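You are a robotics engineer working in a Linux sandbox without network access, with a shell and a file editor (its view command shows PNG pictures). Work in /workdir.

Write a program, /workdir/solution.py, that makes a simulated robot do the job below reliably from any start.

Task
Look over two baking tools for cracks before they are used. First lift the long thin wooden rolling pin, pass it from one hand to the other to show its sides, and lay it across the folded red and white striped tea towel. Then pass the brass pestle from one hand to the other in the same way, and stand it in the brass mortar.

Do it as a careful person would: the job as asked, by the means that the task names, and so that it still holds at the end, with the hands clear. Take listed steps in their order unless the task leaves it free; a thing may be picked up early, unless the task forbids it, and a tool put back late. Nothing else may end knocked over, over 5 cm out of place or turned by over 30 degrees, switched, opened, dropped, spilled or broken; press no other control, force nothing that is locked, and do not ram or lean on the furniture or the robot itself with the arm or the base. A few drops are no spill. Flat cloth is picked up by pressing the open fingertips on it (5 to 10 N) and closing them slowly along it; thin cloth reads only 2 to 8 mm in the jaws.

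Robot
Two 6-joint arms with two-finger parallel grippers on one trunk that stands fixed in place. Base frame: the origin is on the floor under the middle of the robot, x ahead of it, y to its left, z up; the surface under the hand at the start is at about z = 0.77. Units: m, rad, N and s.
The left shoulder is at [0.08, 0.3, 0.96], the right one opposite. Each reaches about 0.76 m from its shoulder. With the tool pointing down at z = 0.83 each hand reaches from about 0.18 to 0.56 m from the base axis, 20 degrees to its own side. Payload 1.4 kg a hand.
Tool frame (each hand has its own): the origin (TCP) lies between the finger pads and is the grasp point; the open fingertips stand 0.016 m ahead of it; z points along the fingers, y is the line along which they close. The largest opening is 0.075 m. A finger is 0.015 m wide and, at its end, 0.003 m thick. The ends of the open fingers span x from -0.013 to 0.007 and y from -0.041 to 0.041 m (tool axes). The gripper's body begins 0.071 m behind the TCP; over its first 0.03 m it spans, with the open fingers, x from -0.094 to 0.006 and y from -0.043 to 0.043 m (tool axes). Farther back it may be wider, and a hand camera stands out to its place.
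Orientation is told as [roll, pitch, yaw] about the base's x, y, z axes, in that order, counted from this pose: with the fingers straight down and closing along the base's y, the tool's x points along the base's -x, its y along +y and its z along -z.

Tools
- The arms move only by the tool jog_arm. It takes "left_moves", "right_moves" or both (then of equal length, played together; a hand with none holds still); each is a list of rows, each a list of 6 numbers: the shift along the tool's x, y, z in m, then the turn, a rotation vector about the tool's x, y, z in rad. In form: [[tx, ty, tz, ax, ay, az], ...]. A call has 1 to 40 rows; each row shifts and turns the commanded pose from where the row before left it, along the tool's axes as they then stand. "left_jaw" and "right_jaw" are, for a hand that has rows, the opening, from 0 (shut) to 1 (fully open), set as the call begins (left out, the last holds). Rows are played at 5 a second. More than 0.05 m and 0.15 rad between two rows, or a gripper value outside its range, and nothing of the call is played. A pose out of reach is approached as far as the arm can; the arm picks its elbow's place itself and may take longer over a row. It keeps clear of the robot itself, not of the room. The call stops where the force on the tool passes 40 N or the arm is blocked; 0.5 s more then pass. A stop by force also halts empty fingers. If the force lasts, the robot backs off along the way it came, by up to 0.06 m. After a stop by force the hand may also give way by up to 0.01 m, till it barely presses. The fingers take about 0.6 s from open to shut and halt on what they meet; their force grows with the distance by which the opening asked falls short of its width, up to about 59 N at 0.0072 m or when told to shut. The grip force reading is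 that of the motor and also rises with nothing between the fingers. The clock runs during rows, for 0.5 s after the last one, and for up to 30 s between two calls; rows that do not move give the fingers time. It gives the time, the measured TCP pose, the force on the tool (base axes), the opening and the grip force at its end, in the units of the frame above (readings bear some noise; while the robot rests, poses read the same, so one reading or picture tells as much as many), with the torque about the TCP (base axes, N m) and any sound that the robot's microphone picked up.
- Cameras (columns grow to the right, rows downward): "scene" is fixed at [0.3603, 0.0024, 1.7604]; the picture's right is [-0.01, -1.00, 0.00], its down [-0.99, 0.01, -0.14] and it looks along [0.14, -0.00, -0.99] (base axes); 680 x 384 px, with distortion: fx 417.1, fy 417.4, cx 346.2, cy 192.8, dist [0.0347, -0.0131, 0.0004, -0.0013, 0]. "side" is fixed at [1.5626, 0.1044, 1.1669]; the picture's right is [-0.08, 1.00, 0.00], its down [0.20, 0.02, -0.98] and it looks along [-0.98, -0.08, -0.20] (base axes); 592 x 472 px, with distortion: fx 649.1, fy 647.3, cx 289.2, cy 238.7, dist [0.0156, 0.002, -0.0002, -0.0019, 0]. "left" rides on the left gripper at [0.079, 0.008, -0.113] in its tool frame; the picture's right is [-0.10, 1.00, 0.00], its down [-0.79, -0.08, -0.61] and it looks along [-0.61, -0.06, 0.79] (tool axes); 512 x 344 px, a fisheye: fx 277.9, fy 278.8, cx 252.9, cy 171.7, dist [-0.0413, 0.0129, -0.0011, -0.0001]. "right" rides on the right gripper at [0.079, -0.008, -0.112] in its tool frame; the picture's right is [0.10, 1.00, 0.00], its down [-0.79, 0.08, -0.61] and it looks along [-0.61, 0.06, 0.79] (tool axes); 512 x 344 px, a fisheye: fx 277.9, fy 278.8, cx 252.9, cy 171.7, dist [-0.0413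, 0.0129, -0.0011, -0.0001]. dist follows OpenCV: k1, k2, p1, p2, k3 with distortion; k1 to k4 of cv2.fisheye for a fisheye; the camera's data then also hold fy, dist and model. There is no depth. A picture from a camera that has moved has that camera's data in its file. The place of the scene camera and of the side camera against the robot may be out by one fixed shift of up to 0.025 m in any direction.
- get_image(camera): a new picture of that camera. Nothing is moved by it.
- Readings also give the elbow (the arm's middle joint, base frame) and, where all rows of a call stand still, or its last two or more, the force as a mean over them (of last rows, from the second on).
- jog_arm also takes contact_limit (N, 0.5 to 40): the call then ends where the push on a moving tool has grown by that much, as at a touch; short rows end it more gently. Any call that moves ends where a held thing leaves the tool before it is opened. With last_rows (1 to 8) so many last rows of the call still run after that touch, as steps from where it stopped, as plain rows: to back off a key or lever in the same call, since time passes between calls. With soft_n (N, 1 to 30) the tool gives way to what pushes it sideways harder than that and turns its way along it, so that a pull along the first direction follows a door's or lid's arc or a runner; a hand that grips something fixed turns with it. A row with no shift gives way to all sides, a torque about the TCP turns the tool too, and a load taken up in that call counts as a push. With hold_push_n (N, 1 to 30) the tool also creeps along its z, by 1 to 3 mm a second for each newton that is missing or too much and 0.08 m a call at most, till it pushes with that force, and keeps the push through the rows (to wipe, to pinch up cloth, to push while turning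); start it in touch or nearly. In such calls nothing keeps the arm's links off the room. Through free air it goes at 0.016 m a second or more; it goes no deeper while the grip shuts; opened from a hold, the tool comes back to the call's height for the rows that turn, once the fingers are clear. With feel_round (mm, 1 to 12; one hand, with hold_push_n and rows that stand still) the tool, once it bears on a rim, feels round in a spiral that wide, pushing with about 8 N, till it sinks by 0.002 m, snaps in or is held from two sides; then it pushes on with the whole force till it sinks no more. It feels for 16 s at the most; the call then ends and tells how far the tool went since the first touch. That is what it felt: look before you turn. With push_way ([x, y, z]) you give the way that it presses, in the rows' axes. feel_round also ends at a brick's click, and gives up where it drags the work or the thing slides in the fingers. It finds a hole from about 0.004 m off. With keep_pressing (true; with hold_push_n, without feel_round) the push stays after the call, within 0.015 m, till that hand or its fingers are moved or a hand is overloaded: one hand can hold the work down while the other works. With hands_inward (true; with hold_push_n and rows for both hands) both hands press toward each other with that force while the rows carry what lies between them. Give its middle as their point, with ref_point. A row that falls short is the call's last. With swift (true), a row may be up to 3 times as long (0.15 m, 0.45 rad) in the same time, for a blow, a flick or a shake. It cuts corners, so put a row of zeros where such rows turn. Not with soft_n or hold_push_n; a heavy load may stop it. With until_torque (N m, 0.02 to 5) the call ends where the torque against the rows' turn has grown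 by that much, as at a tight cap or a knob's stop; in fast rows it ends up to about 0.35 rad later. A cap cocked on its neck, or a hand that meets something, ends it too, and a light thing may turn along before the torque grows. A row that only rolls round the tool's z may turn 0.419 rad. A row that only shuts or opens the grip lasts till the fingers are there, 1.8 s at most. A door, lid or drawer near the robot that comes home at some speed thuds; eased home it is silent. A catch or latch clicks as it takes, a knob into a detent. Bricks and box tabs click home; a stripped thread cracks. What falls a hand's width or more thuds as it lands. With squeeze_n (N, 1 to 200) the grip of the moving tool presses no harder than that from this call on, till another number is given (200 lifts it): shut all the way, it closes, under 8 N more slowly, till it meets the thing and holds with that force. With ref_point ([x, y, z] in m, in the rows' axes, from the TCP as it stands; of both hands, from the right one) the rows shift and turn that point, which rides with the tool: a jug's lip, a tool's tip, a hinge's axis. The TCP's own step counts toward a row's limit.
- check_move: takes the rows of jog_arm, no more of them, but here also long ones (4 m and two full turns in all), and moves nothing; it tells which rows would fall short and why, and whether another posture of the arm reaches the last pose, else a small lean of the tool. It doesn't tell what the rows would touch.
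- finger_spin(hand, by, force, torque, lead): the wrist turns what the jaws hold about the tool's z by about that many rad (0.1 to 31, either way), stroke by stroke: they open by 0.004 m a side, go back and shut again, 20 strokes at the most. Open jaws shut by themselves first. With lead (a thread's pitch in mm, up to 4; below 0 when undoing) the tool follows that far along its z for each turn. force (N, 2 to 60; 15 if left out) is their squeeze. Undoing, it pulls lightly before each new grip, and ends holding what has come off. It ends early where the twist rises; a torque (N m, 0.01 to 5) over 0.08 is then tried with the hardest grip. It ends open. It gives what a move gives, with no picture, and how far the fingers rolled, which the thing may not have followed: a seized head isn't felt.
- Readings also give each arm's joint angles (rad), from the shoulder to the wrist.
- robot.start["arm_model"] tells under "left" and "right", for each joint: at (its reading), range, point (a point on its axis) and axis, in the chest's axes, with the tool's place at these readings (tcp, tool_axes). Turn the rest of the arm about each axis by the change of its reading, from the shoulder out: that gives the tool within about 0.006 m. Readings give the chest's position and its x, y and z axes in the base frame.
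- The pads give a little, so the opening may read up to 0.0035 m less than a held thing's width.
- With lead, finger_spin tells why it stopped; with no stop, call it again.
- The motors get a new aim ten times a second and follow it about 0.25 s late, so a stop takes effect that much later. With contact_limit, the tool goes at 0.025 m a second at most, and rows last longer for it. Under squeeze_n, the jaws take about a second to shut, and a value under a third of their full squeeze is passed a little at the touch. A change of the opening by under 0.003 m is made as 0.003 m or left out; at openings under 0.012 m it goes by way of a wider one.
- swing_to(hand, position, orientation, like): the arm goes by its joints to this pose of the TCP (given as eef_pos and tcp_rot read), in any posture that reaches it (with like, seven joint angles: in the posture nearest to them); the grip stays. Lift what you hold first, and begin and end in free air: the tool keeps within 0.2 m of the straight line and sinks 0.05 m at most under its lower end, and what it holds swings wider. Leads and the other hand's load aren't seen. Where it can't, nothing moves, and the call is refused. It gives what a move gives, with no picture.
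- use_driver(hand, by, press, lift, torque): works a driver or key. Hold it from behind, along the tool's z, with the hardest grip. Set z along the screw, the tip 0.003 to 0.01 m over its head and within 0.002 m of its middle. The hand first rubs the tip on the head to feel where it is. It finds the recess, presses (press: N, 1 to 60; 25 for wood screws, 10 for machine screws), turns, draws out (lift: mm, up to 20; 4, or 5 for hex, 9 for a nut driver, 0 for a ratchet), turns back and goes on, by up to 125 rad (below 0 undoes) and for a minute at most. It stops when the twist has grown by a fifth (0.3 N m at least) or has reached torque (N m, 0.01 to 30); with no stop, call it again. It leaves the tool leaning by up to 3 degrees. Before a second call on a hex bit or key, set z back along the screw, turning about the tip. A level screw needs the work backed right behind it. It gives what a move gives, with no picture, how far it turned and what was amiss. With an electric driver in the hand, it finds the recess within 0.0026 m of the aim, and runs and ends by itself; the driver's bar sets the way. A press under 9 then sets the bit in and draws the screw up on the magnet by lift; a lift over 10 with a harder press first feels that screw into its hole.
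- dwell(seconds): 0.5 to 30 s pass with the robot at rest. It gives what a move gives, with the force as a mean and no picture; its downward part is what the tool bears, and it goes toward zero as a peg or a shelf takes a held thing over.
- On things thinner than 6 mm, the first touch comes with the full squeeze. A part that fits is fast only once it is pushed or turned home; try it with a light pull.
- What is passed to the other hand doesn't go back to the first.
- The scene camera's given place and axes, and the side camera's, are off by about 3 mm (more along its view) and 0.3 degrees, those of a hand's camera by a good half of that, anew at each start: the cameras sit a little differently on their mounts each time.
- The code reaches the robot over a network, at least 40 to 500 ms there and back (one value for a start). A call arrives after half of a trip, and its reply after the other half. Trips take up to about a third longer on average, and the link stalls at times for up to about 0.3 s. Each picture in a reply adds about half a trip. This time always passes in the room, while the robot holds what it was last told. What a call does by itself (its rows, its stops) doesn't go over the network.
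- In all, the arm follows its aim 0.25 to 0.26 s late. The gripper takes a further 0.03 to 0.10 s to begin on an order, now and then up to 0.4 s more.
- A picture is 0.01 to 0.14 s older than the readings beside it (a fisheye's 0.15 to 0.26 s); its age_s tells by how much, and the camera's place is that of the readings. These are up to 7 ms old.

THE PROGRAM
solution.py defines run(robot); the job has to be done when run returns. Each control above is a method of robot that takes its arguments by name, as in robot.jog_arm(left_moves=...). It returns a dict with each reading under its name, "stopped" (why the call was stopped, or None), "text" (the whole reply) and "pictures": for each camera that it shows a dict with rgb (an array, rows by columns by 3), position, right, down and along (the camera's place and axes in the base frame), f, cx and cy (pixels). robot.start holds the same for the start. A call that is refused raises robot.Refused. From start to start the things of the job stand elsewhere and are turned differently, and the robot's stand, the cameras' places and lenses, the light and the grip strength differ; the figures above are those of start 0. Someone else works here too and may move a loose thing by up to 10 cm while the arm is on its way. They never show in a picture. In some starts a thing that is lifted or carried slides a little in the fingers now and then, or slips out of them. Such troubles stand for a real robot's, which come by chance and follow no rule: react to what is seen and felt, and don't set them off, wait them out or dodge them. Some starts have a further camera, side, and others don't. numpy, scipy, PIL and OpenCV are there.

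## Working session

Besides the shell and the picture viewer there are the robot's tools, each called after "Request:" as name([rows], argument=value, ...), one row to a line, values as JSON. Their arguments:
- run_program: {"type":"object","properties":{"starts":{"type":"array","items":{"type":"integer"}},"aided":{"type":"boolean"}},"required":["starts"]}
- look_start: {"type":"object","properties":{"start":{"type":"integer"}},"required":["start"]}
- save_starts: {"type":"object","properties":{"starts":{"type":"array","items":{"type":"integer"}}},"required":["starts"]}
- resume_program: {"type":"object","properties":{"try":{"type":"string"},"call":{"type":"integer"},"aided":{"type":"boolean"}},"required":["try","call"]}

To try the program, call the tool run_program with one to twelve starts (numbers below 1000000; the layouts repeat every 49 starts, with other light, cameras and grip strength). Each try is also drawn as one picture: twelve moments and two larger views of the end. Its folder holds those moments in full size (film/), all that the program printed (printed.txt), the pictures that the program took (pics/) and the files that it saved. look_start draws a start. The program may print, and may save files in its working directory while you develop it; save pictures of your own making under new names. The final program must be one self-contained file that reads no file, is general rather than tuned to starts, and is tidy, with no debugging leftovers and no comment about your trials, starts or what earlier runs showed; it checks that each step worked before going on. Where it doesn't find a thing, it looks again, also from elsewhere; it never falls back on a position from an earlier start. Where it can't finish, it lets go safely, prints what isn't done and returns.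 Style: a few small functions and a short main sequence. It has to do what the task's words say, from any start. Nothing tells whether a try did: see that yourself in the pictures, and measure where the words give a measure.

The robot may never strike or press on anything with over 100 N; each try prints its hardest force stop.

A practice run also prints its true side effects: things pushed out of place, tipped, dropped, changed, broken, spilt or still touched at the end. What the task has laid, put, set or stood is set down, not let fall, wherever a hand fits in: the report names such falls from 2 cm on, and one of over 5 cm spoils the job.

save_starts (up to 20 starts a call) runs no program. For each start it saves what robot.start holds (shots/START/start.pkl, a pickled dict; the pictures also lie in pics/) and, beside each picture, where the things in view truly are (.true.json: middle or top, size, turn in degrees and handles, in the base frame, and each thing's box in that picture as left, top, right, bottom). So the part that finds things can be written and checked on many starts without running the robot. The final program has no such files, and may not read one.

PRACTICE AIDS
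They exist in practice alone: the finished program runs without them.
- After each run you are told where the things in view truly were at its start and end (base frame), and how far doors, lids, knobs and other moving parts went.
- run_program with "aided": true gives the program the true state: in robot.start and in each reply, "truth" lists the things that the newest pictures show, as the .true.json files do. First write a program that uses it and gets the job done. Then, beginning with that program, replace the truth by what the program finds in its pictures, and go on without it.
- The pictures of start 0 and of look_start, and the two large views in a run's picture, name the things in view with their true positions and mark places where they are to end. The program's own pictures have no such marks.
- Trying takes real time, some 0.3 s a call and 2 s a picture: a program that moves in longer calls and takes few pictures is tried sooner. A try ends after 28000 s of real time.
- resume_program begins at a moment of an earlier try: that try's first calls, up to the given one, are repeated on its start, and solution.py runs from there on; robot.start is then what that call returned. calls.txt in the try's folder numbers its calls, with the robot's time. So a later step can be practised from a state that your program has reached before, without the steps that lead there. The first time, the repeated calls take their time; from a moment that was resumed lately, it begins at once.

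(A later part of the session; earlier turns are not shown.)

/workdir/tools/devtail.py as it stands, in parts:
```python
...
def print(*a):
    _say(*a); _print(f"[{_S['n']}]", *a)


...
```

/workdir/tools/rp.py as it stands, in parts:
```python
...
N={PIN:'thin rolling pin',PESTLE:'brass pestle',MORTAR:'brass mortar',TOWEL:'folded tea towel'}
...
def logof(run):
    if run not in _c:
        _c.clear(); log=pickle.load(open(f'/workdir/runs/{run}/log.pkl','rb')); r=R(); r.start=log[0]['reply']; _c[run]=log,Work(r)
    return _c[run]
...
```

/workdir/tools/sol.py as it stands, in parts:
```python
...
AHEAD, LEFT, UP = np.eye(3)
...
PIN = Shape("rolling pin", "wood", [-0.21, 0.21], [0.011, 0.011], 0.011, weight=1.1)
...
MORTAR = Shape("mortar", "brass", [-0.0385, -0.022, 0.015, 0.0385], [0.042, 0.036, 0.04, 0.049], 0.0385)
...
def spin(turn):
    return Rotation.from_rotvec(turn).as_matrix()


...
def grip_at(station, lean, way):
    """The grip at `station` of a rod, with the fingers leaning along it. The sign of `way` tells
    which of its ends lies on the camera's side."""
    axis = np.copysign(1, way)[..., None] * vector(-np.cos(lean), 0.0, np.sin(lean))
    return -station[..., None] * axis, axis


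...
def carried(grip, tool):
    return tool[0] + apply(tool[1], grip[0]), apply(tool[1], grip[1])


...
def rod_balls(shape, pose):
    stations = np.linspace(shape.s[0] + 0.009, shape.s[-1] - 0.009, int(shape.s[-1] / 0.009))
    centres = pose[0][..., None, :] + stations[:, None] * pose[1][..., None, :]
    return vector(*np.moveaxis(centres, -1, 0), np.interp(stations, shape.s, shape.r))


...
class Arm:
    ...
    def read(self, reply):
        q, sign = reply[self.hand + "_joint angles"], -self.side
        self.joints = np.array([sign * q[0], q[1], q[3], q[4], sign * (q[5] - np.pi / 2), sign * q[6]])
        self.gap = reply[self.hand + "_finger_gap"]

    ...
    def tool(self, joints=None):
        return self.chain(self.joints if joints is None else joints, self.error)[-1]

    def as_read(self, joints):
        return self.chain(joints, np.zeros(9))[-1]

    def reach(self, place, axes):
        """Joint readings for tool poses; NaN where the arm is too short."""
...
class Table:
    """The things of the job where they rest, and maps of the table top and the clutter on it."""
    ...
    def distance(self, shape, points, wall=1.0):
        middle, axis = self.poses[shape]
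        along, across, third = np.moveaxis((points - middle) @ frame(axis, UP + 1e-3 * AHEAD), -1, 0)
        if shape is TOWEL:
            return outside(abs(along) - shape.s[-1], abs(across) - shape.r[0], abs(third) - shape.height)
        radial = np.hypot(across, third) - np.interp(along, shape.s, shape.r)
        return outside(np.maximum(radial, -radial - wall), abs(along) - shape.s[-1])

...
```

```bash
cd /workdir; export OMP_NUM_THREADS=1; cat tools/tr.py; cat tools/rp.py | head -80; python tools/tr.py 016_start1261 pin 30 47 | cut -c1-220; python tools/tr.py 015_start853 mor 0 200 | cut -c1-200 | awk '{k=$(NF-7) $(NF-6) $(NF-4); if (k!=p) print; p=k}'; ls runs/016_start1261 runs/016_start1261/film; grep -n "plan_route" runs/016_start1261/dev.txt | head -30
```

```text
import sys; sys.path.insert(0,'/workdir/tools')
from rp import *
log,w=logof(sys.argv[1]); sh={'pin':PIN,'pes':PESTLE,'mor':MORTAR,'tow':TOWEL}[sys.argv[2]]
for e in log[1:]:
    if not int(sys.argv[3])<=e['n']<=int(sys.argv[4]) or e['kind']!='jog': continue
    r=e['reply']; t=r.get('truth') or []
    t={x['name']:x for x in (t['things'] if isinstance(t,dict) else t)}
    p=t.get(N[sh])
    o=f"{e['n']} t{r.get('time',0):.1f} "
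    for a,er in zip(w.arms,e['err']):
        a.read(r); a.error=er
        if a.hand+'_moves' in e['args']:
            o+=f" {a.hand[0]} rows{len(e['args'][a.hand+'_moves'])} at{a.tool()[0]*1000} gap{a.gap*1000:.1f} F{np.array(r[a.hand+'_force'])}"
    if p: o+=f" | {p['centre']} yaw{p['yaw']} t{p['tilt']} ft{p['foot_top_z']}"
    print(o)
# replay helpers: rebuild the views of a logged look
import sys,pickle; sys.path.insert(0,'/workdir/tools')
from sol import *
np.set_printoptions(precision=1,suppress=True,linewidth=200)
SH={s.name:s for s in (PIN,PESTLE,MORTAR,TOWEL)}
N={PIN:'thin rolling pin',PESTLE:'brass pestle',MORTAR:'brass mortar',TOWEL:'folded tea towel'}
class R: pass
_c={}
def logof(run):
    if run not in _c:
        _c.clear(); log=pickle.load(open(f'/workdir/runs/{run}/log.pkl','rb')); r=R(); r.start=log[0]['reply']; _c[run]=log,Work(r)
    return _c[run]
def looks(run):
    log,_=logof(run); out=[]; cur=[]
    for e in log[1:]:
        if e['kind']=='pic':
            cur.append(e['n'])
            if e['args']['camera']=='scene': out.append(cur); cur=[]
        else: cur=[]
    return out
def replay(run,ns):
    log,w=logof(run); views=[]; truth={}
    for n in ns:
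        e=[x for x in log if x.get('n')==n][0]
        for a,q,g,er,ld in zip(w.arms,e['joints'],e['gap'],e['err'],e['load']):
            a.joints,a.gap,a.error,a.load=q,g,er,ld and (SH[ld[0]],ld[1]); a.fixes=a.fixes[:1]
        learn=Arm.learn; Arm.learn=lambda *a: None
        views.append(w.view(e['args']['camera'],e['reply'])); views[-1].rgb=e['reply']['pictures'][e['args']['camera']]['rgb']; Arm.learn=learn
        w.table.poses={SH[k]:v for k,v in e['poses'].items()}
        t=e['reply'].get('truth') or []
        for x in (t['things'] if isinstance(t,dict) else t): truth[x['name']]=x
    return w,views[::-1],truth
def top(v,z=TABLE): return np.dstack([v.from_above(v.rgb[...,k],z) for k in (2,1,0)])[::-1,::-1].astype(np.uint8)
def grey(m): return cv2.cvtColor(((m.clip(-1,1)+1)*127).astype(np.uint8)[::-1,::-1],cv2.COLOR_GRAY2BGR)
def save(name,rows,sc=1): cv2.imwrite(f'/workdir/view/{name}.png',cv2.resize(np.vstack([np.hstack(r) for r in rows]),None,fx=sc,fy=sc,interpolation=cv2.INTER_AREA))
30 t81.9  r rows5 at[ 468.3 -154.1  880.4] gap50.0 F[ 4.3 -0.9 -0.3] | [0.526, -0.02, 0.9] yaw49.0 t29 ft[0.812, 0.987]
31 t85.1  r rows12 at[464.  -97.7 852.1] gap50.0 F[ 4.  -1.8 -0.7] | [0.526, -0.02, 0.9] yaw49.0 t29 ft[0.813, 0.987]
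32 t86.8  r rows5 at[466. -96. 856.] gap50.0 F[ 2.7 -1.6 -1.9] | [0.526, -0.02, 0.9] yaw49.0 t29 ft[0.813, 0.987]
33 t88.8  r rows5 at[465.6 -95.8 855.9] gap21.2 F[ 4.9 -1.5  0.5] | [0.527, -0.02, 0.9] yaw49.0 t30 ft[0.811, 0.99]
34 t90.8  l rows5 at[542.6  -8.7 915.4] gap50.0 F[ 3.7 -4.2  0.3] | [0.526, -0.017, 0.892] yaw51.0 t28 ft[0.813, 0.97]
35 t93.7  l rows9 at[521.9   9.2 990.3] gap50.0 F[ 0.  -0.1 -1.8] | [0.525, -0.017, 0.891] yaw51.0 t28 ft[0.813, 0.969]
36 t98.5  l rows20 at[307.4 410.7 971.9] gap74.9 F[ 1.9 -1.1  0.5] | [0.525, -0.017, 0.891] yaw51.0 t28 ft[0.813, 0.968]
37 t105.2  r rows18 at[558.7 -81.3 896.1] gap21.2 F[-7.7 -0.3  0.2] | [0.583, 0.029, 0.882] yaw71.0 t76 ft[0.84, 0.924]
38 t108.7  l rows13 at[449.2 127.3 977.2] gap74.9 F[-2.9  1.4 -0.6] | [0.583, 0.028, 0.882] yaw71.0 t76 ft[0.84, 0.923]
42 t116.0  l rows13 at[306.3 409.8 970.9] gap74.9 F[2.8 0.7 1.7] | [0.583, 0.028, 0.882] yaw71.0 t77 ft[0.84, 0.923]
46 t126.3  r rows21 at[582.1 -59.4 882.3] gap20.9 F[-1.8 -0.7  1.6] | [0.656, 0.007, 0.849] yaw41.0 t79 ft[0.768, 0.93]
47 t129.7  l rows13 at[536.9 188.7 967.8] gap74.9 F[-4.3  1.8 -1.2] | [0.656, 0.007, 0.848] yaw41.0 t79 ft[0.768, 0.929]
1 t3.1  l rows9 at[383.  312.9 961.6] gap75.0 F[ 0.3 -0.1 -1.9] | [0.666, 0.016, 0.808] yaw62.0 t0 ft[0.77, 0.847]
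50 t124.1  l rows17 at[655.5 182.4 878.3] gap50.0 F[-8.   0.2 -0.8] | [0.621, 0.056, 0.808] yaw62.0 t0 ft[0.77, 0.847]
53 t128.2  l rows5 at[653.  183.9 874.2] gap50.0 F[2.8 0.4 0.7] | [0.609, 0.067, 0.808] yaw62.0 t0 ft[0.77, 0.847]
runs/016_start1261:
calls.txt
dev.txt
film
film.png
log.pkl
pics
printed.txt
solution.py

runs/016_start1261/film:
00_0s.png
01_25s.png
02_47s.png
03_70s.png
04_94s.png
05_117s.png
06_138s.png
07_164s.png
08_189s.png
09_230s.png
10_269s.png
11_300s.png
4:[  1   3.3] plan_route left to[309. 409. 974.] worst0.1
6:[  3   9.4] plan_route right to[ 315. -390.  970.] worst0.0
17:[  7  12.6] plan_route left to[432. -48. 877.] worst0.0
22:[ 10  24.6] plan_route left to[308. 411. 971.] worst0.0
23:[ 11  33.0] plan_route right to[ 315. -390.  970.] worst0.0
33:[ 15  34.8] plan_route left to[469. -77. 877.] worst0.0
45:[ 23  63.3] plan_route left to[541.  -6. 912.] worst0.0
46:[ 24  69.9] plan_route right to[ 471. -159.  885.] worst0.0
57:[ 35  93.7] plan_route left to[308. 410. 972.] worst0.0
60:[ 36  98.5] plan_route right to[ 571. -104.  885.] worst0.0
61:[ 37 105.2] plan_route left to[447. 129. 976.] worst0.0
69:[ 41 108.7] plan_route left to[307. 410. 972.] worst0.0
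77:[ 45 116.0] plan_route right to[579. -63. 876.] worst0.0
78:[ 46 126.3] plan_route left to[539. 191. 966.] worst0.0
94:[ 61 155.4] plan_route left to[307. 410. 972.] worst0.0
95:[ 62 158.8] plan_route right to[ 314. -390.  970.] worst0.0
106:[ 66 163.0] plan_route right to[361. 160. 876.] worst0.0
112:[ 69 178.0] plan_route left to[308. 410. 972.] worst0.0
113:[ 70 183.0] plan_route right to[ 312. -388.  966.] worst0.0
123:[ 74 187.9] plan_route right to[416. 117. 876.] worst0.0
135:[ 84 220.8] plan_route right to[354. 189. 910.] worst0.0
136:[ 85 225.4] plan_route left to[382. 275. 928.] worst0.0
147:[ 96 250.1] plan_route right to[ 311. -388.  966.] worst0.0
149:[ 97 254.9] plan_route left to[618. 235. 991.] worst0.0
150:[ 98 263.4] plan_route right to[ 527.   38. 1003.] worst0.0
166:[110 289.2] plan_route left to[308. 410. 972.] worst1.3
167:[111 294.2] plan_route right to[ 310. -388.  968.] worst0.0
```

```bash
cd /workdir; export OMP_NUM_THREADS=1; cat > /tmp/p.py <<'E'
import sys; sys.path.insert(0,'/workdir/tools')
from rp import *
log,w=logof('016_start1261')
e=[x for x in log if x.get('n')==37][0]
print(e.keys()); print(e['reply']['text'][:1500])
a=w.arms[1]
p=[x for x in log if x.get('n')==36][0]
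a.read(p['reply']); a.error=p['err'][1]
ld=p['load'][1]; print(ld)
P,R=a.as_read(a.joints)
for row in e['args']['right_moves']:
    row=np.array(row); P=P+R@row[:3]; R=R@spin(row[3:])
    q=a.reach(P,R)+a.error[:6]
    old=a.error; a.error=np.zeros(9); q=a.reach(P,R); a.error=old
    m,ax=carried(ld[1],a.tool(q))
    print(a.tool(q)[0]*1000,(m+0.21*ax)*1000,(m-0.21*ax)*1000, np.round(q,2).tolist())
E
python /tmp/p.py
```

```text
dict_keys(['kind', 'n', 'args', 'reply', 'aim', 'err', 'load'])
time: 105.2
left_eef_pos: [0.2987, 0.4007, 0.9694]
left_tcp_rot: [-0.004, -0.436, -0.522]
left_force: [2.4, 1.0, 1.1]
left_ft_torque: [0.04, 0.05, -0.01]
left_finger_gap: 0.0749
left_gripper_force: 0.1
left_joint angles: [-0.501, -0.178, 0.0, 2.025, 1.061, 1.199, -0.979]
left_elbow: [0.0369, 0.287, 1.2201]
right_eef_pos: [0.5447, -0.087, 0.8945]
right_tcp_rot: [0.021, -0.572, 1.174]
right_force: [-7.7, -0.3, 0.2]
right_ft_torque: [0.37, 0.01, 0.78]
right_finger_gap: 0.0212
right_gripper_force: 52.5
right_joint angles: [0.335, 0.829, 0.0, 1.028, 0.894, 1.14, -0.759]
right_elbow: [0.2629, -0.229, 1.1379]
right joints allow a turn about the tool's z of: [2.793, -1.222]
chest position: [0.0, 0.0, 0.9599]
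chest axes: [[1.0, 0.0, 0.0001], [0.0, 1.0, 0.0], [-0.0001, 0.0, 1.0]]
('rolling pin', (array([-0.1,  0. ,  0.1]), array([ 0.9, -0. , -0.5])))
[471.4 -93.7 861.8] [ 418.3 -159.3  830. ] [668.9 140.6 983.8] [0.14, 0.77, 1.56, 0.6, -1.17, -0.57]
[470.9 -81.8 884.9] [ 422.8 -149.7  850.1] [ 650.3  160.8 1018.3] [0.17, 0.72, 1.54, 0.63, -1.15, -0.59]
[468.7 -70.1 908.7] [ 425.7 -140.   871.2] [ 629.1  179.8 1052.2] [0.21, 0.66, 1.53, 0.66, -1.13, -0.62]
[464.8 -59.1 932.7] [ 427.  -130.7  893. ] [ 606.2  197.3 1084.6] [0.24, 0.6, 1.51, 0.69, -1.11, -0.64]
[459.6 -49.1 956.9] [ 426.6 -122.3  915.7] [ 582.8  213.  1114.7] [0.27, 0.54, 1.49, 0.72, -1.08, -0.66]
[453.8 -40.8 981.6] [ 425.  -115.5  940.1] [ 561.3  227.4 1140.6] [0.3, 0.48, 1.47, 0.75, -1.04, -0.67]
[455.7 -38.8 992.7] [ 427.  -115.4  954.8] [ 562.6  237.  1138.7] [0.33, 0.46, 1.43, 0.79, -0.96, -0.65]
[467.6 -43.7 983.9] [ 436.3 -121.6  951. ] [ 583.7  237.3 1111.9] [0.33, 0.49, 1.39, 0.81, -0.88, -0.64]
[483.2 -51.3 973.3] [ 449.4 -130.   945.2] [ 608.1  233.1 1084.5] [0.32, 0.53, 1.34, 0.82, -0.8, -0.64]
[499.7 -58.9 959.7] [ 464.  -138.3  936.3] [ 631.8  228.5 1053.4] [0.32, 0.57, 1.29, 0.82, -0.72, -0.65]
[516.3 -67.  944.6] [ 478.5 -146.7  926.2] [ 655.6  222.2 1020.4] [0.32, 0.63, 1.24, 0.83, -0.64, -0.66]
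[532.7 -75.6 928.8] [ 493.  -155.5  915.4] [678.4 214.6 986.7] [0.32, 0.68, 1.19, 0.84, -0.56, -0.67]
[548.4 -84.9 912.9] [ 507.1 -164.6  904.5] [699.8 205.4 952.6] [0.31, 0.74, 1.13, 0.84, -0.48, -0.68]
[560.4 -92.7 900.1] [ 517.9 -172.1  895.8] [716.2 197.  925.3] [0.31, 0.79, 1.09, 0.84, -0.42, -0.69]
[569.  -98.8 890.7] [ 525.6 -177.9  889.3] [727.9 189.9 904.9] [0.31, 0.82, 1.06, 0.84, -0.37, -0.7]
[ 574.6 -103.   884.5] [ 530.6 -181.7  885.1] [735.6 184.8 891.4] [0.31, 0.85, 1.04, 0.85, -0.34, -0.71]
[ 577.3 -105.2  881.4] [ 533.  -183.7  883.1] [739.3 182.1 884.6] [0.31, 0.86, 1.03, 0.85, -0.33, -0.71]
[ 577.3 -105.2  881.4] [ 533.  -183.7  883.1] [739.3 182.1 884.6] [0.31, 0.86, 1.03, 0.85, -0.33, -0.71]
```

View /workdir/runs/016_start1261/film.png

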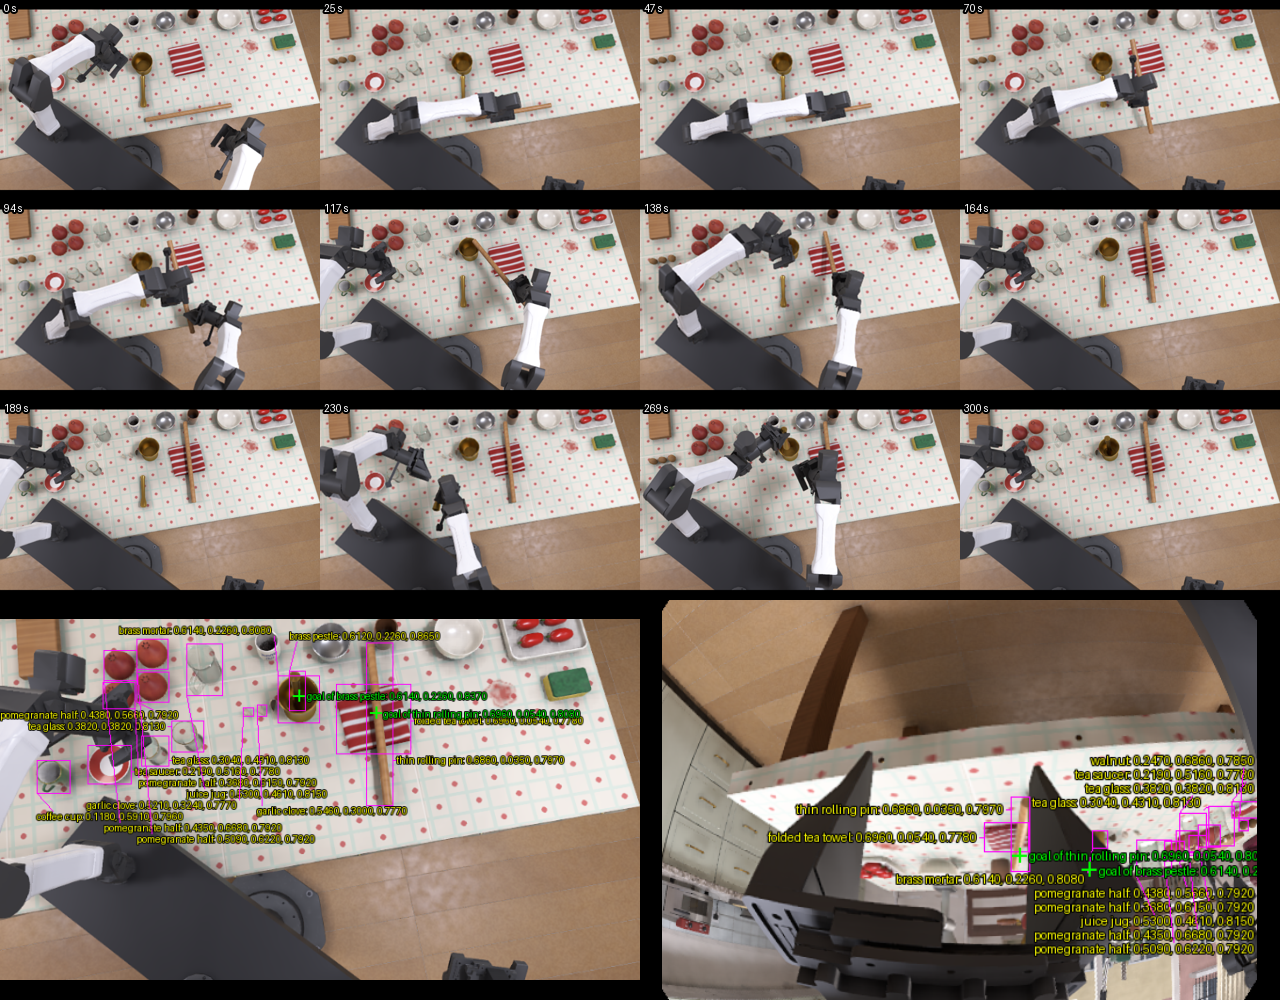

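```bash
cd /workdir; export OMP_NUM_THREADS=1; cat > /tmp/p.py <<'E'
import sys; sys.path.insert(0,'/workdir/tools')
from rp import *
log,w=logof('016_start1261')
e=[x for x in log if x.get('n')==37][0]
a=w.arms[1]
p=[x for x in log if x.get('n')==36][0]
a.read(p['reply']); a.error=p['err'][1]
P,R=a.as_read(a.joints)
T=Table(); T.poses[MORTAR]=(np.array([.548,.217,.8085]),UP)
print('lean',list(range(20,100,10)))
for row in e['args']['right_moves']:
    row=np.array(row); P=P+R@row[:3]; R=R@spin(row[3:])
    old=a.error; a.error=np.zeros(9); q=a.reach(P,R); a.error=old
    o=[]
    for ln in range(20,100,10):
        g=grip_at(np.array(0.12),np.radians(ln),np.array(-1))
        b=rod_balls(PIN,carried(g,a.tool(q)))
        o.append((T.distance(MORTAR,b[:,:3])-b[:,3]).min()*1000)
    print(a.tool(q)[0]*1000,np.array(o), a.tool(q)[1][:,1]*100)
E
python /tmp/p.py; grep -h "check_grip\|clasp" runs/01[3-6]*/dev.txt | grep " rol" | awk '{print}' | cut -c1-100 | head -5
```

```text
lean [20, 30, 40, 50, 60, 70, 80, 90]
[471.4 -93.7 861.8] [173.6 133.8  89.1  41.7   0.8 -36.6   3.1  48.5] [-69.8  23.6  67.6]
[470.9 -81.8 884.9] [179.1 144.1 104.7  64.7  27.8 -15.6  11.8  44.2] [-75.2  21.4  62.3]
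[468.7 -70.1 908.7] [189.2 158.9 125.   89.9  54.3   9.4  15.4  51.6] [-80.2  18.9  56.7]
[464.8 -59.1 932.7] [201.9 176.3 146.7 114.7  80.1  35.2  17.7  54.4] [-84.5  16.5  50.8]
[459.6 -49.1 956.9] [216.7 195.  168.8 138.7 104.7  61.5  34.8  51.4] [-88.2  14.4  44.9]
[453.8 -40.8 981.6] [232.5 213.8 189.9 161.3 126.5  83.4  51.6  51.2] [-91.2  13.6  38.7]
[455.7 -38.8 992.7] [235.9 216.4 191.2 160.8 121.4  74.2  38.7  39.9] [-92.3  17.6  34.3]
[467.6 -43.7 983.9] [223.4 200.2 171.5 138.   90.6  39.    0.5  27.7] [-91.8  23.4  32. ]
[483.2 -51.3 973.3] [210.8 183.9 151.3 113.8  60.4   8.7 -24.5  -1.3] [-91.4  29.   28.5]
[499.7 -58.9 959.7] [195.6 164.9 127.9  82.1  27.3 -24.1 -27.3   9.3] [-90.9  33.8  24.3]
[516.3 -67.  944.6] [180.  145.9 104.5  55.8   8.    4.9   3.9  45.4] [-90.2  38.2  19.9]
[532.7 -75.6 928.8] [165.5 129.5  88.7  50.4  42.   33.   49.8  86.2] [-89.5  42.   15. ]
[548.4 -84.9 912.9] [153.6 119.2  87.4  71.   77.5  72.5  95.3 127.9] [-88.8  45.    9.8]
[560.4 -92.7 900.1] [147.  117.7  97.4 101.4  96.2 105.9 130.2 160.2] [-88.1  46.9   5.5]
[569.  -98.8 890.7] [144.5 120.9 109.8 120.  116.2 130.8 155.4 183.5] [-87.6  48.1   2.2]
[ 574.6 -103.   884.5] [144.2 125.1 122.3 132.  130.  146.8 171.4 198.5] [-87.3  48.8  -0. ]
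[ 577.3 -105.2  881.4] [144.5 127.8 129.5 135.2 137.2 154.8 179.4 205.7] [-87.1  49.1  -1.2]
[ 577.3 -105.2  881.4] [144.5 127.8 129.5 135.2 137.2 154.8 179.4 205.7] [-87.1  49.1  -1.2]
[ 16  40.1] clasp right gap21.1 st-2 ln22.1 w1 off[ 4.1  0.  10.2] rol[531  46 780]h45 s-0.1 err[-1.
[ 20  44.1] check_grip right gap21.1 st-3 ln21.2 w1 off[ 3.4 -0.6  8.6] rol[509  31 890]h45 s0.7 err
[ 25  56.9] check_grip right gap21.1 st-5 ln26.5 w1 off[-1.6  6.7 -2.5] rol[ 460 -103  913]h53 s-2.2
[ 30  71.3] clasp left gap21.3 st116 ln22.9 w-1 off[-0.2  0.  -0.6] rol[ 456 -101  909]h52 s-1.7 err
[ 38  87.9] check_grip left gap21.1 st117 ln30.9 w-1 off[0.2 0.2 0.3] rol[ 539 -135  878]h132 s7.7 e
```

```bash
cd /workdir; export OMP_NUM_THREADS=1; for r in runs/01[0-6]*; do echo -n "${r#runs/} : "; grep -h "check_grip\|clasp\|slipped" $r/dev.txt | grep " rol" | sed -E 's/^\[ *([0-9]+) [ 0-9.]+\] (clasp|check_grip) (l|r)[a-z]+ gap[0-9.]+ st(-?[0-9]+) ln(-?[0-9]+).*/\1\2\3:\4,\5/; s/clasp/C/; s/check_grip/g/; s/.*slipped.*/SLIP/' | tr '\n' ' '; echo; done | cut -c1-250
```

```text
010_start1 : 14Cl:1,18 20gl:-2,17 23Cr:118,17 31gr:117,16 
010_start21 : 18Cl:-1,18 24gl:3,18 27Cr:140,31 55Cr:-46,34 79Cr:-13,21 106Cr:-7,17 131Cr:2,15 156Cr:1,15 181Cr:0,18 206Cr:-2,18 245Cr:-1,17 272Cr:1,17 298Cr:-2,17 
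010_start34 : 14Cl:68,21 20gl:-70,21 23Cr:100,-5 
010_start4 : 18Cl:1,14 24gl:4,14 29Cr:136,29 71Cr:-16,26 99Cr:-2,23 139Cr:-17,24 164Cr:-9,21 190Cr:-8,21 229Cr:-8,22 254Cr:-7,21 
010_start6 : 14Cl:8,23 20gl:-11,23 23Cr:119,13 31gr:117,13 36gr:119,13 52gr:118,13 57gr:118,13 75gr:117,14 80gr:115,14 
010_start7 : 12Cl:-1,17 18gl:-5,18 21Cr:116,16 29gr:118,24 
011_start21 : 13Cl:4,17 19gl:-7,17 22Cr:121,19 30gr:120,19 36gr:120,19 
011_start34 : 16Cl:-10,24 22gl:-6,23 25Cr:113,20 33gr:111,20 39gr:109,20 
011_start4 : 16Cl:1,15 22gl:1,15 26Cr:118,19 34gr:119,18 42gr:121,18 
011_start6 : 13Cl:7,23 SLIP 28Cl:5,18 34gl:-11,17 38Cr:114,16 46gr:112,17 55gr:110,17 
011_start7 : 16Cl:-1,17 22gl:-2,17 25Cr:119,17 33gr:113,17 39gr:113,17 
012_start15 : 16Cl:-4,20 20gl:-7,20 24gl:-7,20 41Cl:-5,17 45gl:-8,18 50gl:-13,18 55Cr:118,11 63gr:118,22 68gr:118,23 77gr:118,23 
012_start19 : 13Cl:-2,17 17gl:-3,22 22gl:1,16 26Cr:115,10 34gr:113,10 40gr:114,10 
012_start25 : 13Cl:-1,13 17gl:10,13 22gl:5,13 25Cr:113,16 33gr:110,12 39gr:109,13 
012_start27 : 16Cl:-3,19 20gl:-1,17 26gl:-6,19 29Cr:120,15 37gr:120,15 45gr:121,15 
012_start34 : 14Cl:-6,24 18gl:-6,24 22gl:-4,24 41Cl:-6,25 45gl:-10,23 50gl:-6,23 53Cr:113,16 61gr:110,16 67gr:109,16 
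012_start6 : 14Cl:8,23 18gl:7,22 23gl:-12,22 26Cr:114,18 34gr:109,18 41gr:107,18 
013_start101 : 16Cr:-2,22 20gr:-3,21 25gr:-5,26 30Cl:116,22 38gl:117,30 43gl:119,31 50gl:119,31 
013_start152 : 14Cl:0,12 18gl:-1,12 23gl:-3,13 26Cr:112,15 34gr:119,16 52gr:119,16 222gr:119,10 
013_start203 : 16Cl:-3,17 20gl:-5,17 25gl:-11,17 28Cr:120,18 36gr:129,28 41gr:129,29 48gr:130,29 
013_start254 : 13Cl:2,12 17gl:1,12 22gl:4,11 25Cr:116,14 34gr:113,13 40gr:110,12 
013_start305 : 13Cl:-2,18 17gl:-14,65 22gl:-6,64 30gl:-2,31 47Cl:-6,16 51gl:-8,16 56gl:-7,17 59Cr:117,14 67gr:117,14 75gr:115,15 
013_start356 : 16Cr:-2,17 20gr:-7,17 25gr:-4,16 28Cl:119,29 36gl:121,28 45gl:121,28 
013_start37 : 16Cl:-3,18 20gl:-0,14 25gl:-2,18 29Cr:117,9 37gr:122,9 43gr:120,9 
013_start6 : 15Cl:6,23 19gl:12,21 24gl:-8,22 27Cr:118,18 35gr:115,14 44gr:110,14 
014_start152 : 14Cl:-0,12 18gl:1,13 23gl:0,12 26Cr:115,15 34gr:114,15 
014_start305 : 13Cl:-3,17 17gl:-5,13 22gl:-6,17 27Cr:116,16 35gr:116,17 
014_start37 : 15Cl:-2,17 19gl:3,11 25gl:-0,18 28Cr:117,10 36gr:120,10 41gr:120,10 
014_start492 : 13Cl:-3,17 17gl:0,15 22gl:2,18 25Cr:123,13 33gr:122,13 
014_start547 : 15Cl:2,17 SLIP 28Cl:4,17 32gl:10,23 37gl:-7,17 42Cr:114,22 50gr:117,35 55gr:116,54 60gr:110,68 65gr:109,68 83Cr:-2,18 87gr:-2,19 92gr:-2,18 
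014_start598 : 15Cl:-1,12 19gl:-1,19 24gl:-0,11 27Cr:115,13 35gr:111,13 
014_start649 : 13Cl:-3,17 17gl:-3,36 22gl:-3,17 26Cr:114,9 34gr:114,9 
014_start700 : 16Cl:22,34 20gl:22,35 25gl:-23,39 28Cr:115,27 36gr:118,33 41gr:118,34 
014_start751 : 13Cl:3,17 17gl:5,17 22gl:1,18 25Cr:114,18 33gr:112,19 
014_start802 : 16Cl:11,23 SLIP 30Cl:10,21 SLIP 46Cl:8,20 50gl:6,20 55gl:-12,21 58Cr:116,15 66gr:119,15 
014_start853 : 13Cl:-2,17 SLIP 26Cl:-4,16 30gl:8,4 35gl:-2,17 38Cr:116,15 46gr:124,34 51gr:120,54 56gr:117,64 60gr:115,64 78Cr:1,16 82gr:2,17 87gr:2,16 
014_start904 : 13Cl:-2,16 17gl:-4,16 22gl:-3,16 25Cr:114,14 33gr:115,14 
015_start15 : 17Cl:-4,20 21gl:-6,20 26gl:-8,21 29Cr:116,14 37gr:116,15 
015_start547 : 15Cl:2,17 19gl:14,21 24gl:-5,20 27Cr:119,11 35gr:118,12 
015_start853 : 13Cl:-2,17 17gl:-2,18 23gl:1,17 27Cr:116,12 35gr:116,12 
016_start1006 : 13Cl:3,17 19gl:-8,17 24Cr:115,18 32gr:116,19 36gr:116,19 41gr:117,19 
016_start1057 : 22Cl:-3,17 28gl:-4,17 31Cr:110,14 39gr:111,14 43gr:111,14 48gr:110,14 
016_start1108 : 15Cl:-4,20 21gl:-6,21 24Cr:114,14 32gr:115,14 36gr:115,13 41gr:116,14 
016_start1159 : 15Cl:-0,16 21gl:-0,16 24Cr:113,17 32gr:117,17 
016_start1210 : 22Cl:-10,28 28gl:-11,27 33Cr:113,13 41gr:113,12 45gr:113,13 50gr:113,13 
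016_start1261 : 22Cl:4,23 28gl:-7,23 33Cr:120,29 41gr:124,40 45gr:124,40 50gr:115,61 
016_start1312 : 22Cl:-1,9 28gl:-4,10 32Cr:114,16 40gr:114,16 
016_start955 : 21Cl:2,17 27gl:2,17 30Cr:123,12 39gr:120,11 44gr:128,8 49gr:120,11 
```

```bash
cd /workdir; export OMP_NUM_THREADS=1; cat > /tmp/p.py <<'E'
import sys,glob,os; sys.path.insert(0,'/workdir/tools')
from rp import *
for run in sorted(glob.glob('runs/01[2-6]*')):
    run=os.path.basename(run)
    if run=='013_start152': continue
    log,w=logof(run); out=[]; first=None; last=None
    for e in log[1:]:
        if e['kind']!='jog': continue
        r=e['reply']; t=r.get('truth') or []
        t={x['name']:x for x in (t['things'] if isinstance(t,dict) else t)}
        p=t.get(N[PIN])
        for a,er,ld in zip(w.arms,e['err'],e['load']):
            a.read(r); a.error=er
            if ld and ld[0]==PIN.name and abs(ld[1][0]@ld[1][1])>0.07 and p and a.hand+'_moves' in e['args']:
                dz=(p['foot_top_z'][1]-p['foot_top_z'][0]-0.022)/0.42
                P,R=a.tool(); c=np.array(p['centre'])+[0.01,0.005,0]
                h=np.radians(p['yaw']); ax=np.r_[np.cos(h),np.sin(h),0]
                if ax@(c-P)<0: ax=-ax
                ax=ax*np.sqrt(max(1-dz*dz,0))+UP*dz*np.sign(c[2]-P[2])
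                g=R.T@ax
                out.append(f"{np.degrees(np.arctan2(-g[2],abs(g[0]))):.0f}({len(e['args'][a.hand+'_moves'])},y{abs(R[2,1]):.1f})")
                if first is None: first=(r[a.hand+'_gripper_force'],a.gap*1000)
    print(run,'F%.0f gap%.1f'%first if first else '',' '.join(out[:12]))
E
python /tmp/p.py; for r in runs/01[2-6]*; do echo -n "${r#runs/} : "; grep -h "check_grip\|clasp" $r/dev.txt | grep " rol" | grep "st1[0-9][0-9]" | head -2| sed -E 's/.*(ln-?[0-9]+).*(off\[[^]]*\]).*err(\[[^]]*\]).*/\1 \2 e\3/' | tr '\n' ' '; echo; done
```

```text
012_start15 F60 gap21.1 -23(13,y0.0) -20(7,y0.0) -20(5,y0.0) -21(14,y0.0) -21(5,y0.0) -21(5,y0.0) -22(5,y0.0) -23(10,y0.0)
012_start19 F51 gap20.9 13(38,y0.0) 12(6,y0.0) 12(11,y0.0) 12(7,y0.0)
012_start25 F54 gap21.3 12(19,y0.0) 11(10,y0.0) 12(11,y0.0) 13(6,y0.0)
012_start27 F53 gap21.1 -16(19,y0.0) -15(6,y0.0) -15(11,y0.0) -16(5,y0.0) -15(5,y0.0) -15(9,y0.0)
012_start34 F53 gap21.3 15(25,y0.0) 15(5,y0.0) 15(11,y0.0) 15(7,y0.0)
012_start6 F55 gap20.9 17(17,y0.0) 18(6,y0.0) 19(11,y0.0) 19(5,y0.0) 18(7,y0.0)
013_start101 F53 gap21.1 -32(22,y0.0) -33(9,y0.0) -32(6,y0.0) -33(5,y0.0) -29(11,y0.0) -30(10,y0.0)
013_start203 F55 gap21.0 -29(11,y0.0) -30(13,y0.0) -27(6,y0.0) -28(12,y0.0) -29(5,y0.0) -29(9,y0.0)
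013_start254 F51 gap21.1 14(40,y0.1) 14(4,y0.0) 13(6,y0.0) 13(11,y0.0) 14(7,y0.0)
013_start305 F50 gap21.2 14(25,y0.0) 14(6,y0.0) 14(11,y0.0) 14(5,y0.0) 14(5,y0.0) 16(10,y0.0)
013_start356 F57 gap21.1 -29(23,y0.0) -29(6,y0.0) -28(11,y0.0) -28(5,y0.0) -29(5,y0.0) -28(5,y0.0) -28(9,y0.0)
013_start37 F50 gap20.7 9(17,y0.0) 11(7,y0.0) 11(11,y0.0) 10(7,y0.0)
013_start6 F55 gap21.1 14(23,y0.0) 13(7,y0.0) 14(11,y0.0) 13(5,y0.0) 14(5,y0.0) 14(5,y0.0) 14(9,y0.0)
014_start152 F58 gap21.1 14(19,y0.0) 14(6,y0.0) 14(11,y0.0) 15(7,y0.0)
014_start305 F50 gap21.2 17(28,y0.0) 17(6,y0.0) 17(11,y0.0) 17(7,y0.0)
014_start37 F50 gap21.1 9(19,y0.0) 9(9,y0.0) 9(6,y0.0) 9(11,y0.0) 11(7,y0.0)
014_start492 F60 gap21.1 -14(13,y0.0) -14(5,y0.0) -14(11,y0.0) -13(5,y0.0) -13(5,y0.0) -13(5,y0.0) -14(9,y0.0)
014_start547 F56 gap21.1 -35(26,y0.0) -54(26,y0.0) -70(25,y0.0) -70(12,y0.0) -70(9,y0.0) -70(5,y0.0) -69(14,y0.0) -68(7,y0.0)
014_start598 F56 gap20.8 14(13,y0.0) 15(6,y0.0) 13(11,y0.0) 14(7,y0.0)
014_start649 F54 gap20.7 11(20,y0.0) 11(5,y0.0) 10(11,y0.0) 10(7,y0.0)
014_start700 F54 gap21.3 -34(21,y0.0) -35(8,y0.0) -35(6,y0.0) -33(11,y0.0) -33(5,y0.0) -33(5,y0.0) -33(8,y0.0)
014_start751 F54 gap20.8 19(24,y0.0) 19(6,y0.0) 19(11,y0.0) 19(7,y0.0)
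014_start802 F51 gap21.1 15(24,y0.0) 15(6,y0.0) 16(12,y0.0) 16(7,y0.0)
014_start853 F54 gap20.8 -35(23,y0.0) -55(24,y0.0) -66(25,y0.0) -67(16,y0.1) -67(5,y0.1) -66(13,y0.1) -65(5,y0.1) -64(6,y0.1)
014_start904 F58 gap20.6 14(32,y0.0) 14(5,y0.0) 14(12,y0.0) 14(7,y0.0)
015_start15 F60 gap21.1 -14(12,y0.0) -16(6,y0.0) -16(12,y0.0) -13(5,y0.0) -13(5,y0.0) -14(8,y0.0)
015_start547 F55 gap21.1 -12(27,y0.0) -13(6,y0.0) -13(11,y0.0) -11(7,y0.0)
015_start853 F54 gap20.8 -13(26,y0.0) -11(5,y0.0) -11(11,y0.0) -11(5,y0.0) -11(5,y0.0) -12(8,y0.0)
016_start1006 F56 gap20.8 -20(11,y0.0) -19(7,y0.0) -19(5,y0.0) -18(11,y0.0) -19(5,y0.0) -19(8,y0.0)
016_start1057 F57 gap21.0 15(37,y0.1) 14(9,y0.0) 14(5,y0.0) 14(11,y0.0) 15(7,y0.0)
016_start1108 F57 gap21.1 16(21,y0.0) 15(22,y0.0) 15(5,y0.0) 15(11,y0.0) 15(7,y0.0)
016_start1159 F50 gap21.0 17(22,y0.0) 17(6,y0.0) 17(11,y0.0) 17(7,y0.0)
016_start1210 F53 gap21.0 -13(23,y0.0) -13(6,y0.0) -13(5,y0.0) -13(12,y0.0) -13(5,y0.0) -13(7,y0.0)
016_start1261 F52 gap21.2 -42(18,y0.0) -62(21,y0.0) -62(7,y0.0) -61(5,y0.0) -49(12,y0.0) -46(5,y0.0) -39(5,y0.0) -40(5,y0.1) -40(8,y0.1)
016_start1312 F57 gap20.8 -17(26,y0.0) -16(6,y0.0) -16(11,y0.0) -16(7,y0.0)
016_start955 F55 gap20.7 13(40,y0.1) 13(2,y0.1) 11(10,y0.0) 12(22,y0.0) 12(6,y0.0) 12(11,y0.0) 13(8,y0.0)
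012_start15 : ln11 off[-0.1  0.  -0.7] e[ 0.5 -1.9 -0.6] ln22 off[-0.4 -0.1 -1. ] e[ 1.  -0.6 -0.6] 
012_start19 : ln10 off[-0.3  0.  -1.4] e[-2.1 -0.3 -0.9] ln10 off[-0.6 -0.3 -3.2] e[ 1.3 -2.2  0.4] 
012_start25 : ln16 off[-0.1 -0.  -0.2] e[ 0.2  3.9 -0.2] ln12 off[ 0.2 -1.2  1.1] e[-0.2  0.9 -0.1] 
012_start27 : ln15 off[-0.7  0.  -2.5] e[1.6 0.4 0.2] ln15 off[ 0.  -1.   0.1] e[-0.5  0.4 -0.1] 
012_start34 : ln16 off[-0.1  0.  -0.4] e[-1.3  1.6  1.2] ln16 off[0.2 1.5 0.7] e[-3.7 -0.5 -0.4] 
012_start6 : ln18 off[-0.3  0.  -0.9] e[ 2.2 -0.2  0.5] ln18 off[ 0.7 -1.5  2. ] e[ 5.8 -2.8 -0.9] 
013_start101 : ln22 off[-0.2  0.  -0.6] e[-4.7  1.4 10.1] ln30 off[0.2 0.2 0.3] e[-2.4  0.4 -0.4] 
013_start152 : ln15 off[-0.2  0.  -0.7] e[3.3 4.2 0. ] ln16 off[-0.2  1.9 -0.8] e[-0.8 -1.8 -1. ] 
013_start203 : ln18 off[-1.  -0.  -2.9] e[-5.8 -2.1  0.7] ln28 off[-0.7 -1.4 -1.3] e[ 2.2  1.8 -0.2] 
013_start254 : ln14 off[-0.4  0.  -1.4] e[ 2.9  1.9 -1.3] ln13 off[0.2 2.9 1. ] e[ 4.  -2.3 -1.6] 
013_start305 : ln14 off[ 0.1 -0.   0.2] e[-0.4  4.  -0.7] ln14 off[0.5 0.3 1.8] e[-2.2  2.8 -1.2] 
013_start356 : ln29 off[-1.2  0.  -2.1] e[ 2.1  1.3 -0.6] ln28 off[0.2 0.5 0.3] e[ 2.4  1.6 -0.8] 
013_start37 : ln9 off[-0.1 -0.  -0.6] e[-0.9  0.4  1.8] ln9 off[-0.3  0.9 -1.5] e[-4.6  1.5 -0. ] 
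013_start6 : ln18 off[0.2 0.  0.6] e[ 3.4 -1.3 -2.7] ln14 off[ 1.  -1.6  3.9] e[ 4.3 -2.8 -0.8] 
014_start152 : ln15 off[0.1 0.  0.4] e[0.1 1.2 1. ] ln15 off[0.6 1.  2.1] e[ 0.5 -0.  -0.9] 
014_start305 : ln16 off[0.3 0.  1. ] e[1.3 2.9 2.4] ln17 off[ 0.8 -0.3  2.4] e[ 0.3  2.7 -0.2] 
014_start37 : ln10 off[0. 0. 0.] e[-0.3  3.7  5.2] ln10 off[-0.2 -1.7 -1.2] e[-2.6 -0.4  1.6] 
014_start492 : ln13 off[-0.7  0.  -2.7] e[ 4.1  2.  -0.8] ln13 off[ 0.1 -1.7  0.2] e[ 1.   1.8 -1.6] 
014_start547 : ln22 off[-0.8  0.  -2. ] e[-2.4 -0.4  0.8] ln35 off[-1.6 -1.5 -2.2] e[ 0.7 -0.5  0.2] 
014_start598 : ln13 off[-0.6  0.  -2.7] e[-0.4 -1.   2.6] ln13 off[-0.   0.5 -0. ] e[-0.8  1.3  0.3] 
014_start649 : ln9 off[-0.4  0.  -2.2] e[-0.4 -2.2  0.4] ln9 off[-0.3  1.8 -1.9] e[-0.4 -0.3  0.5] 
014_start700 : ln27 off[-0.3  0.  -0.6] e[-1.1 -2.2 11.8] ln33 off[-0.4 -2.1 -0.5] e[ 2.7  1.4 -0.5] 
014_start751 : ln18 off[0.  0.  0.1] e[-4.4  1.7 -1.3] ln19 off[-0.4  1.3 -1. ] e[-3.2  0.3  0.8] 
014_start802 : ln15 off[-0.5  0.  -1.8] e[ 3.9 -1.2  1.2] ln15 off[-0.1 -0.3 -0.2] e[ 2.8  0.2 -0.6] 
014_start853 : ln15 off[-0.4  0.  -1.5] e[-7.5  0.2 -0.1] ln34 off[-3.  -2.5 -4.3] e[0.2 0.7 0.4] 
014_start904 : ln14 off[-0.2  0.  -0.7] e[-0.8  0.4  4.1] ln14 off[ 0.3 -2.3  1.3] e[-0.9 -0.3  0.9] 
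015_start15 : ln14 off[-0.3  0.  -1.2] e[ 0.5 -0.5 -0.4] ln15 off[-0.4  0.3 -1.5] e[ 0.7  0.3 -0.3] 
015_start547 : ln11 off[-0.2  0.  -0.7] e[-2.1  0.5  0.6] ln12 off[ 0.  -1.   0.2] e[-2.1  1.3  0. ] 
015_start853 : ln12 off[-0.5  0.  -2.1] e[-1.4  2.5  0.9] ln12 off[-0.6 -2.5 -2.4] e[-1.9  1.9  0.4] 
016_start1006 : ln18 off[-0.4  0.  -1.2] e[-1.7 -2.1  1.3] ln19 off[-0.7  0.2 -2.1] e[-0.4 -1.   0.6] 
016_start1057 : ln14 off[-0.1  0.  -0.5] e[1.2 2.6 0.2] ln14 off[ 0.4 -1.1  1.4] e[-0.1  2.1  0.2] 
016_start1108 : ln14 off[-0.1  0.  -0.5] e[3.1 0.  0.9] ln14 off[-0.3 -1.2 -1. ] e[ 1.6  0.4 -0.9] 
016_start1159 : ln17 off[0.5 0.  1.6] e[-1.7  0.7 -0.3] ln17 off[ 0.9 -2.1  2.8] e[-1.6  0.4  0.7] 
016_start1210 : ln13 off[-0.1  0.  -0.5] e[-0.2 -3.   0.3] ln12 off[ 0.1 -0.6  0.5] e[-2.3 -0.8  0.2] 
016_start1261 : ln29 off[-1.   0.  -1.7] e[ 1.5  0.6 -0.8] ln40 off[-3.6 -0.7 -4.1] e[ 2.4  2.7 -0.3] 
016_start1312 : ln16 off[-0.8  0.  -2.6] e[ 0.9 -0.3  0.3] ln16 off[-0.3 -3.  -1. ] e[-0.   0.5 -0.1] 
016_start955 : ln12 off[0.2 0.  1.1] e[-0.6  1.   0.3] ln11 off[-0.4 -2.4 -1.6] e[-0.6 -1.4  0.9] 
```

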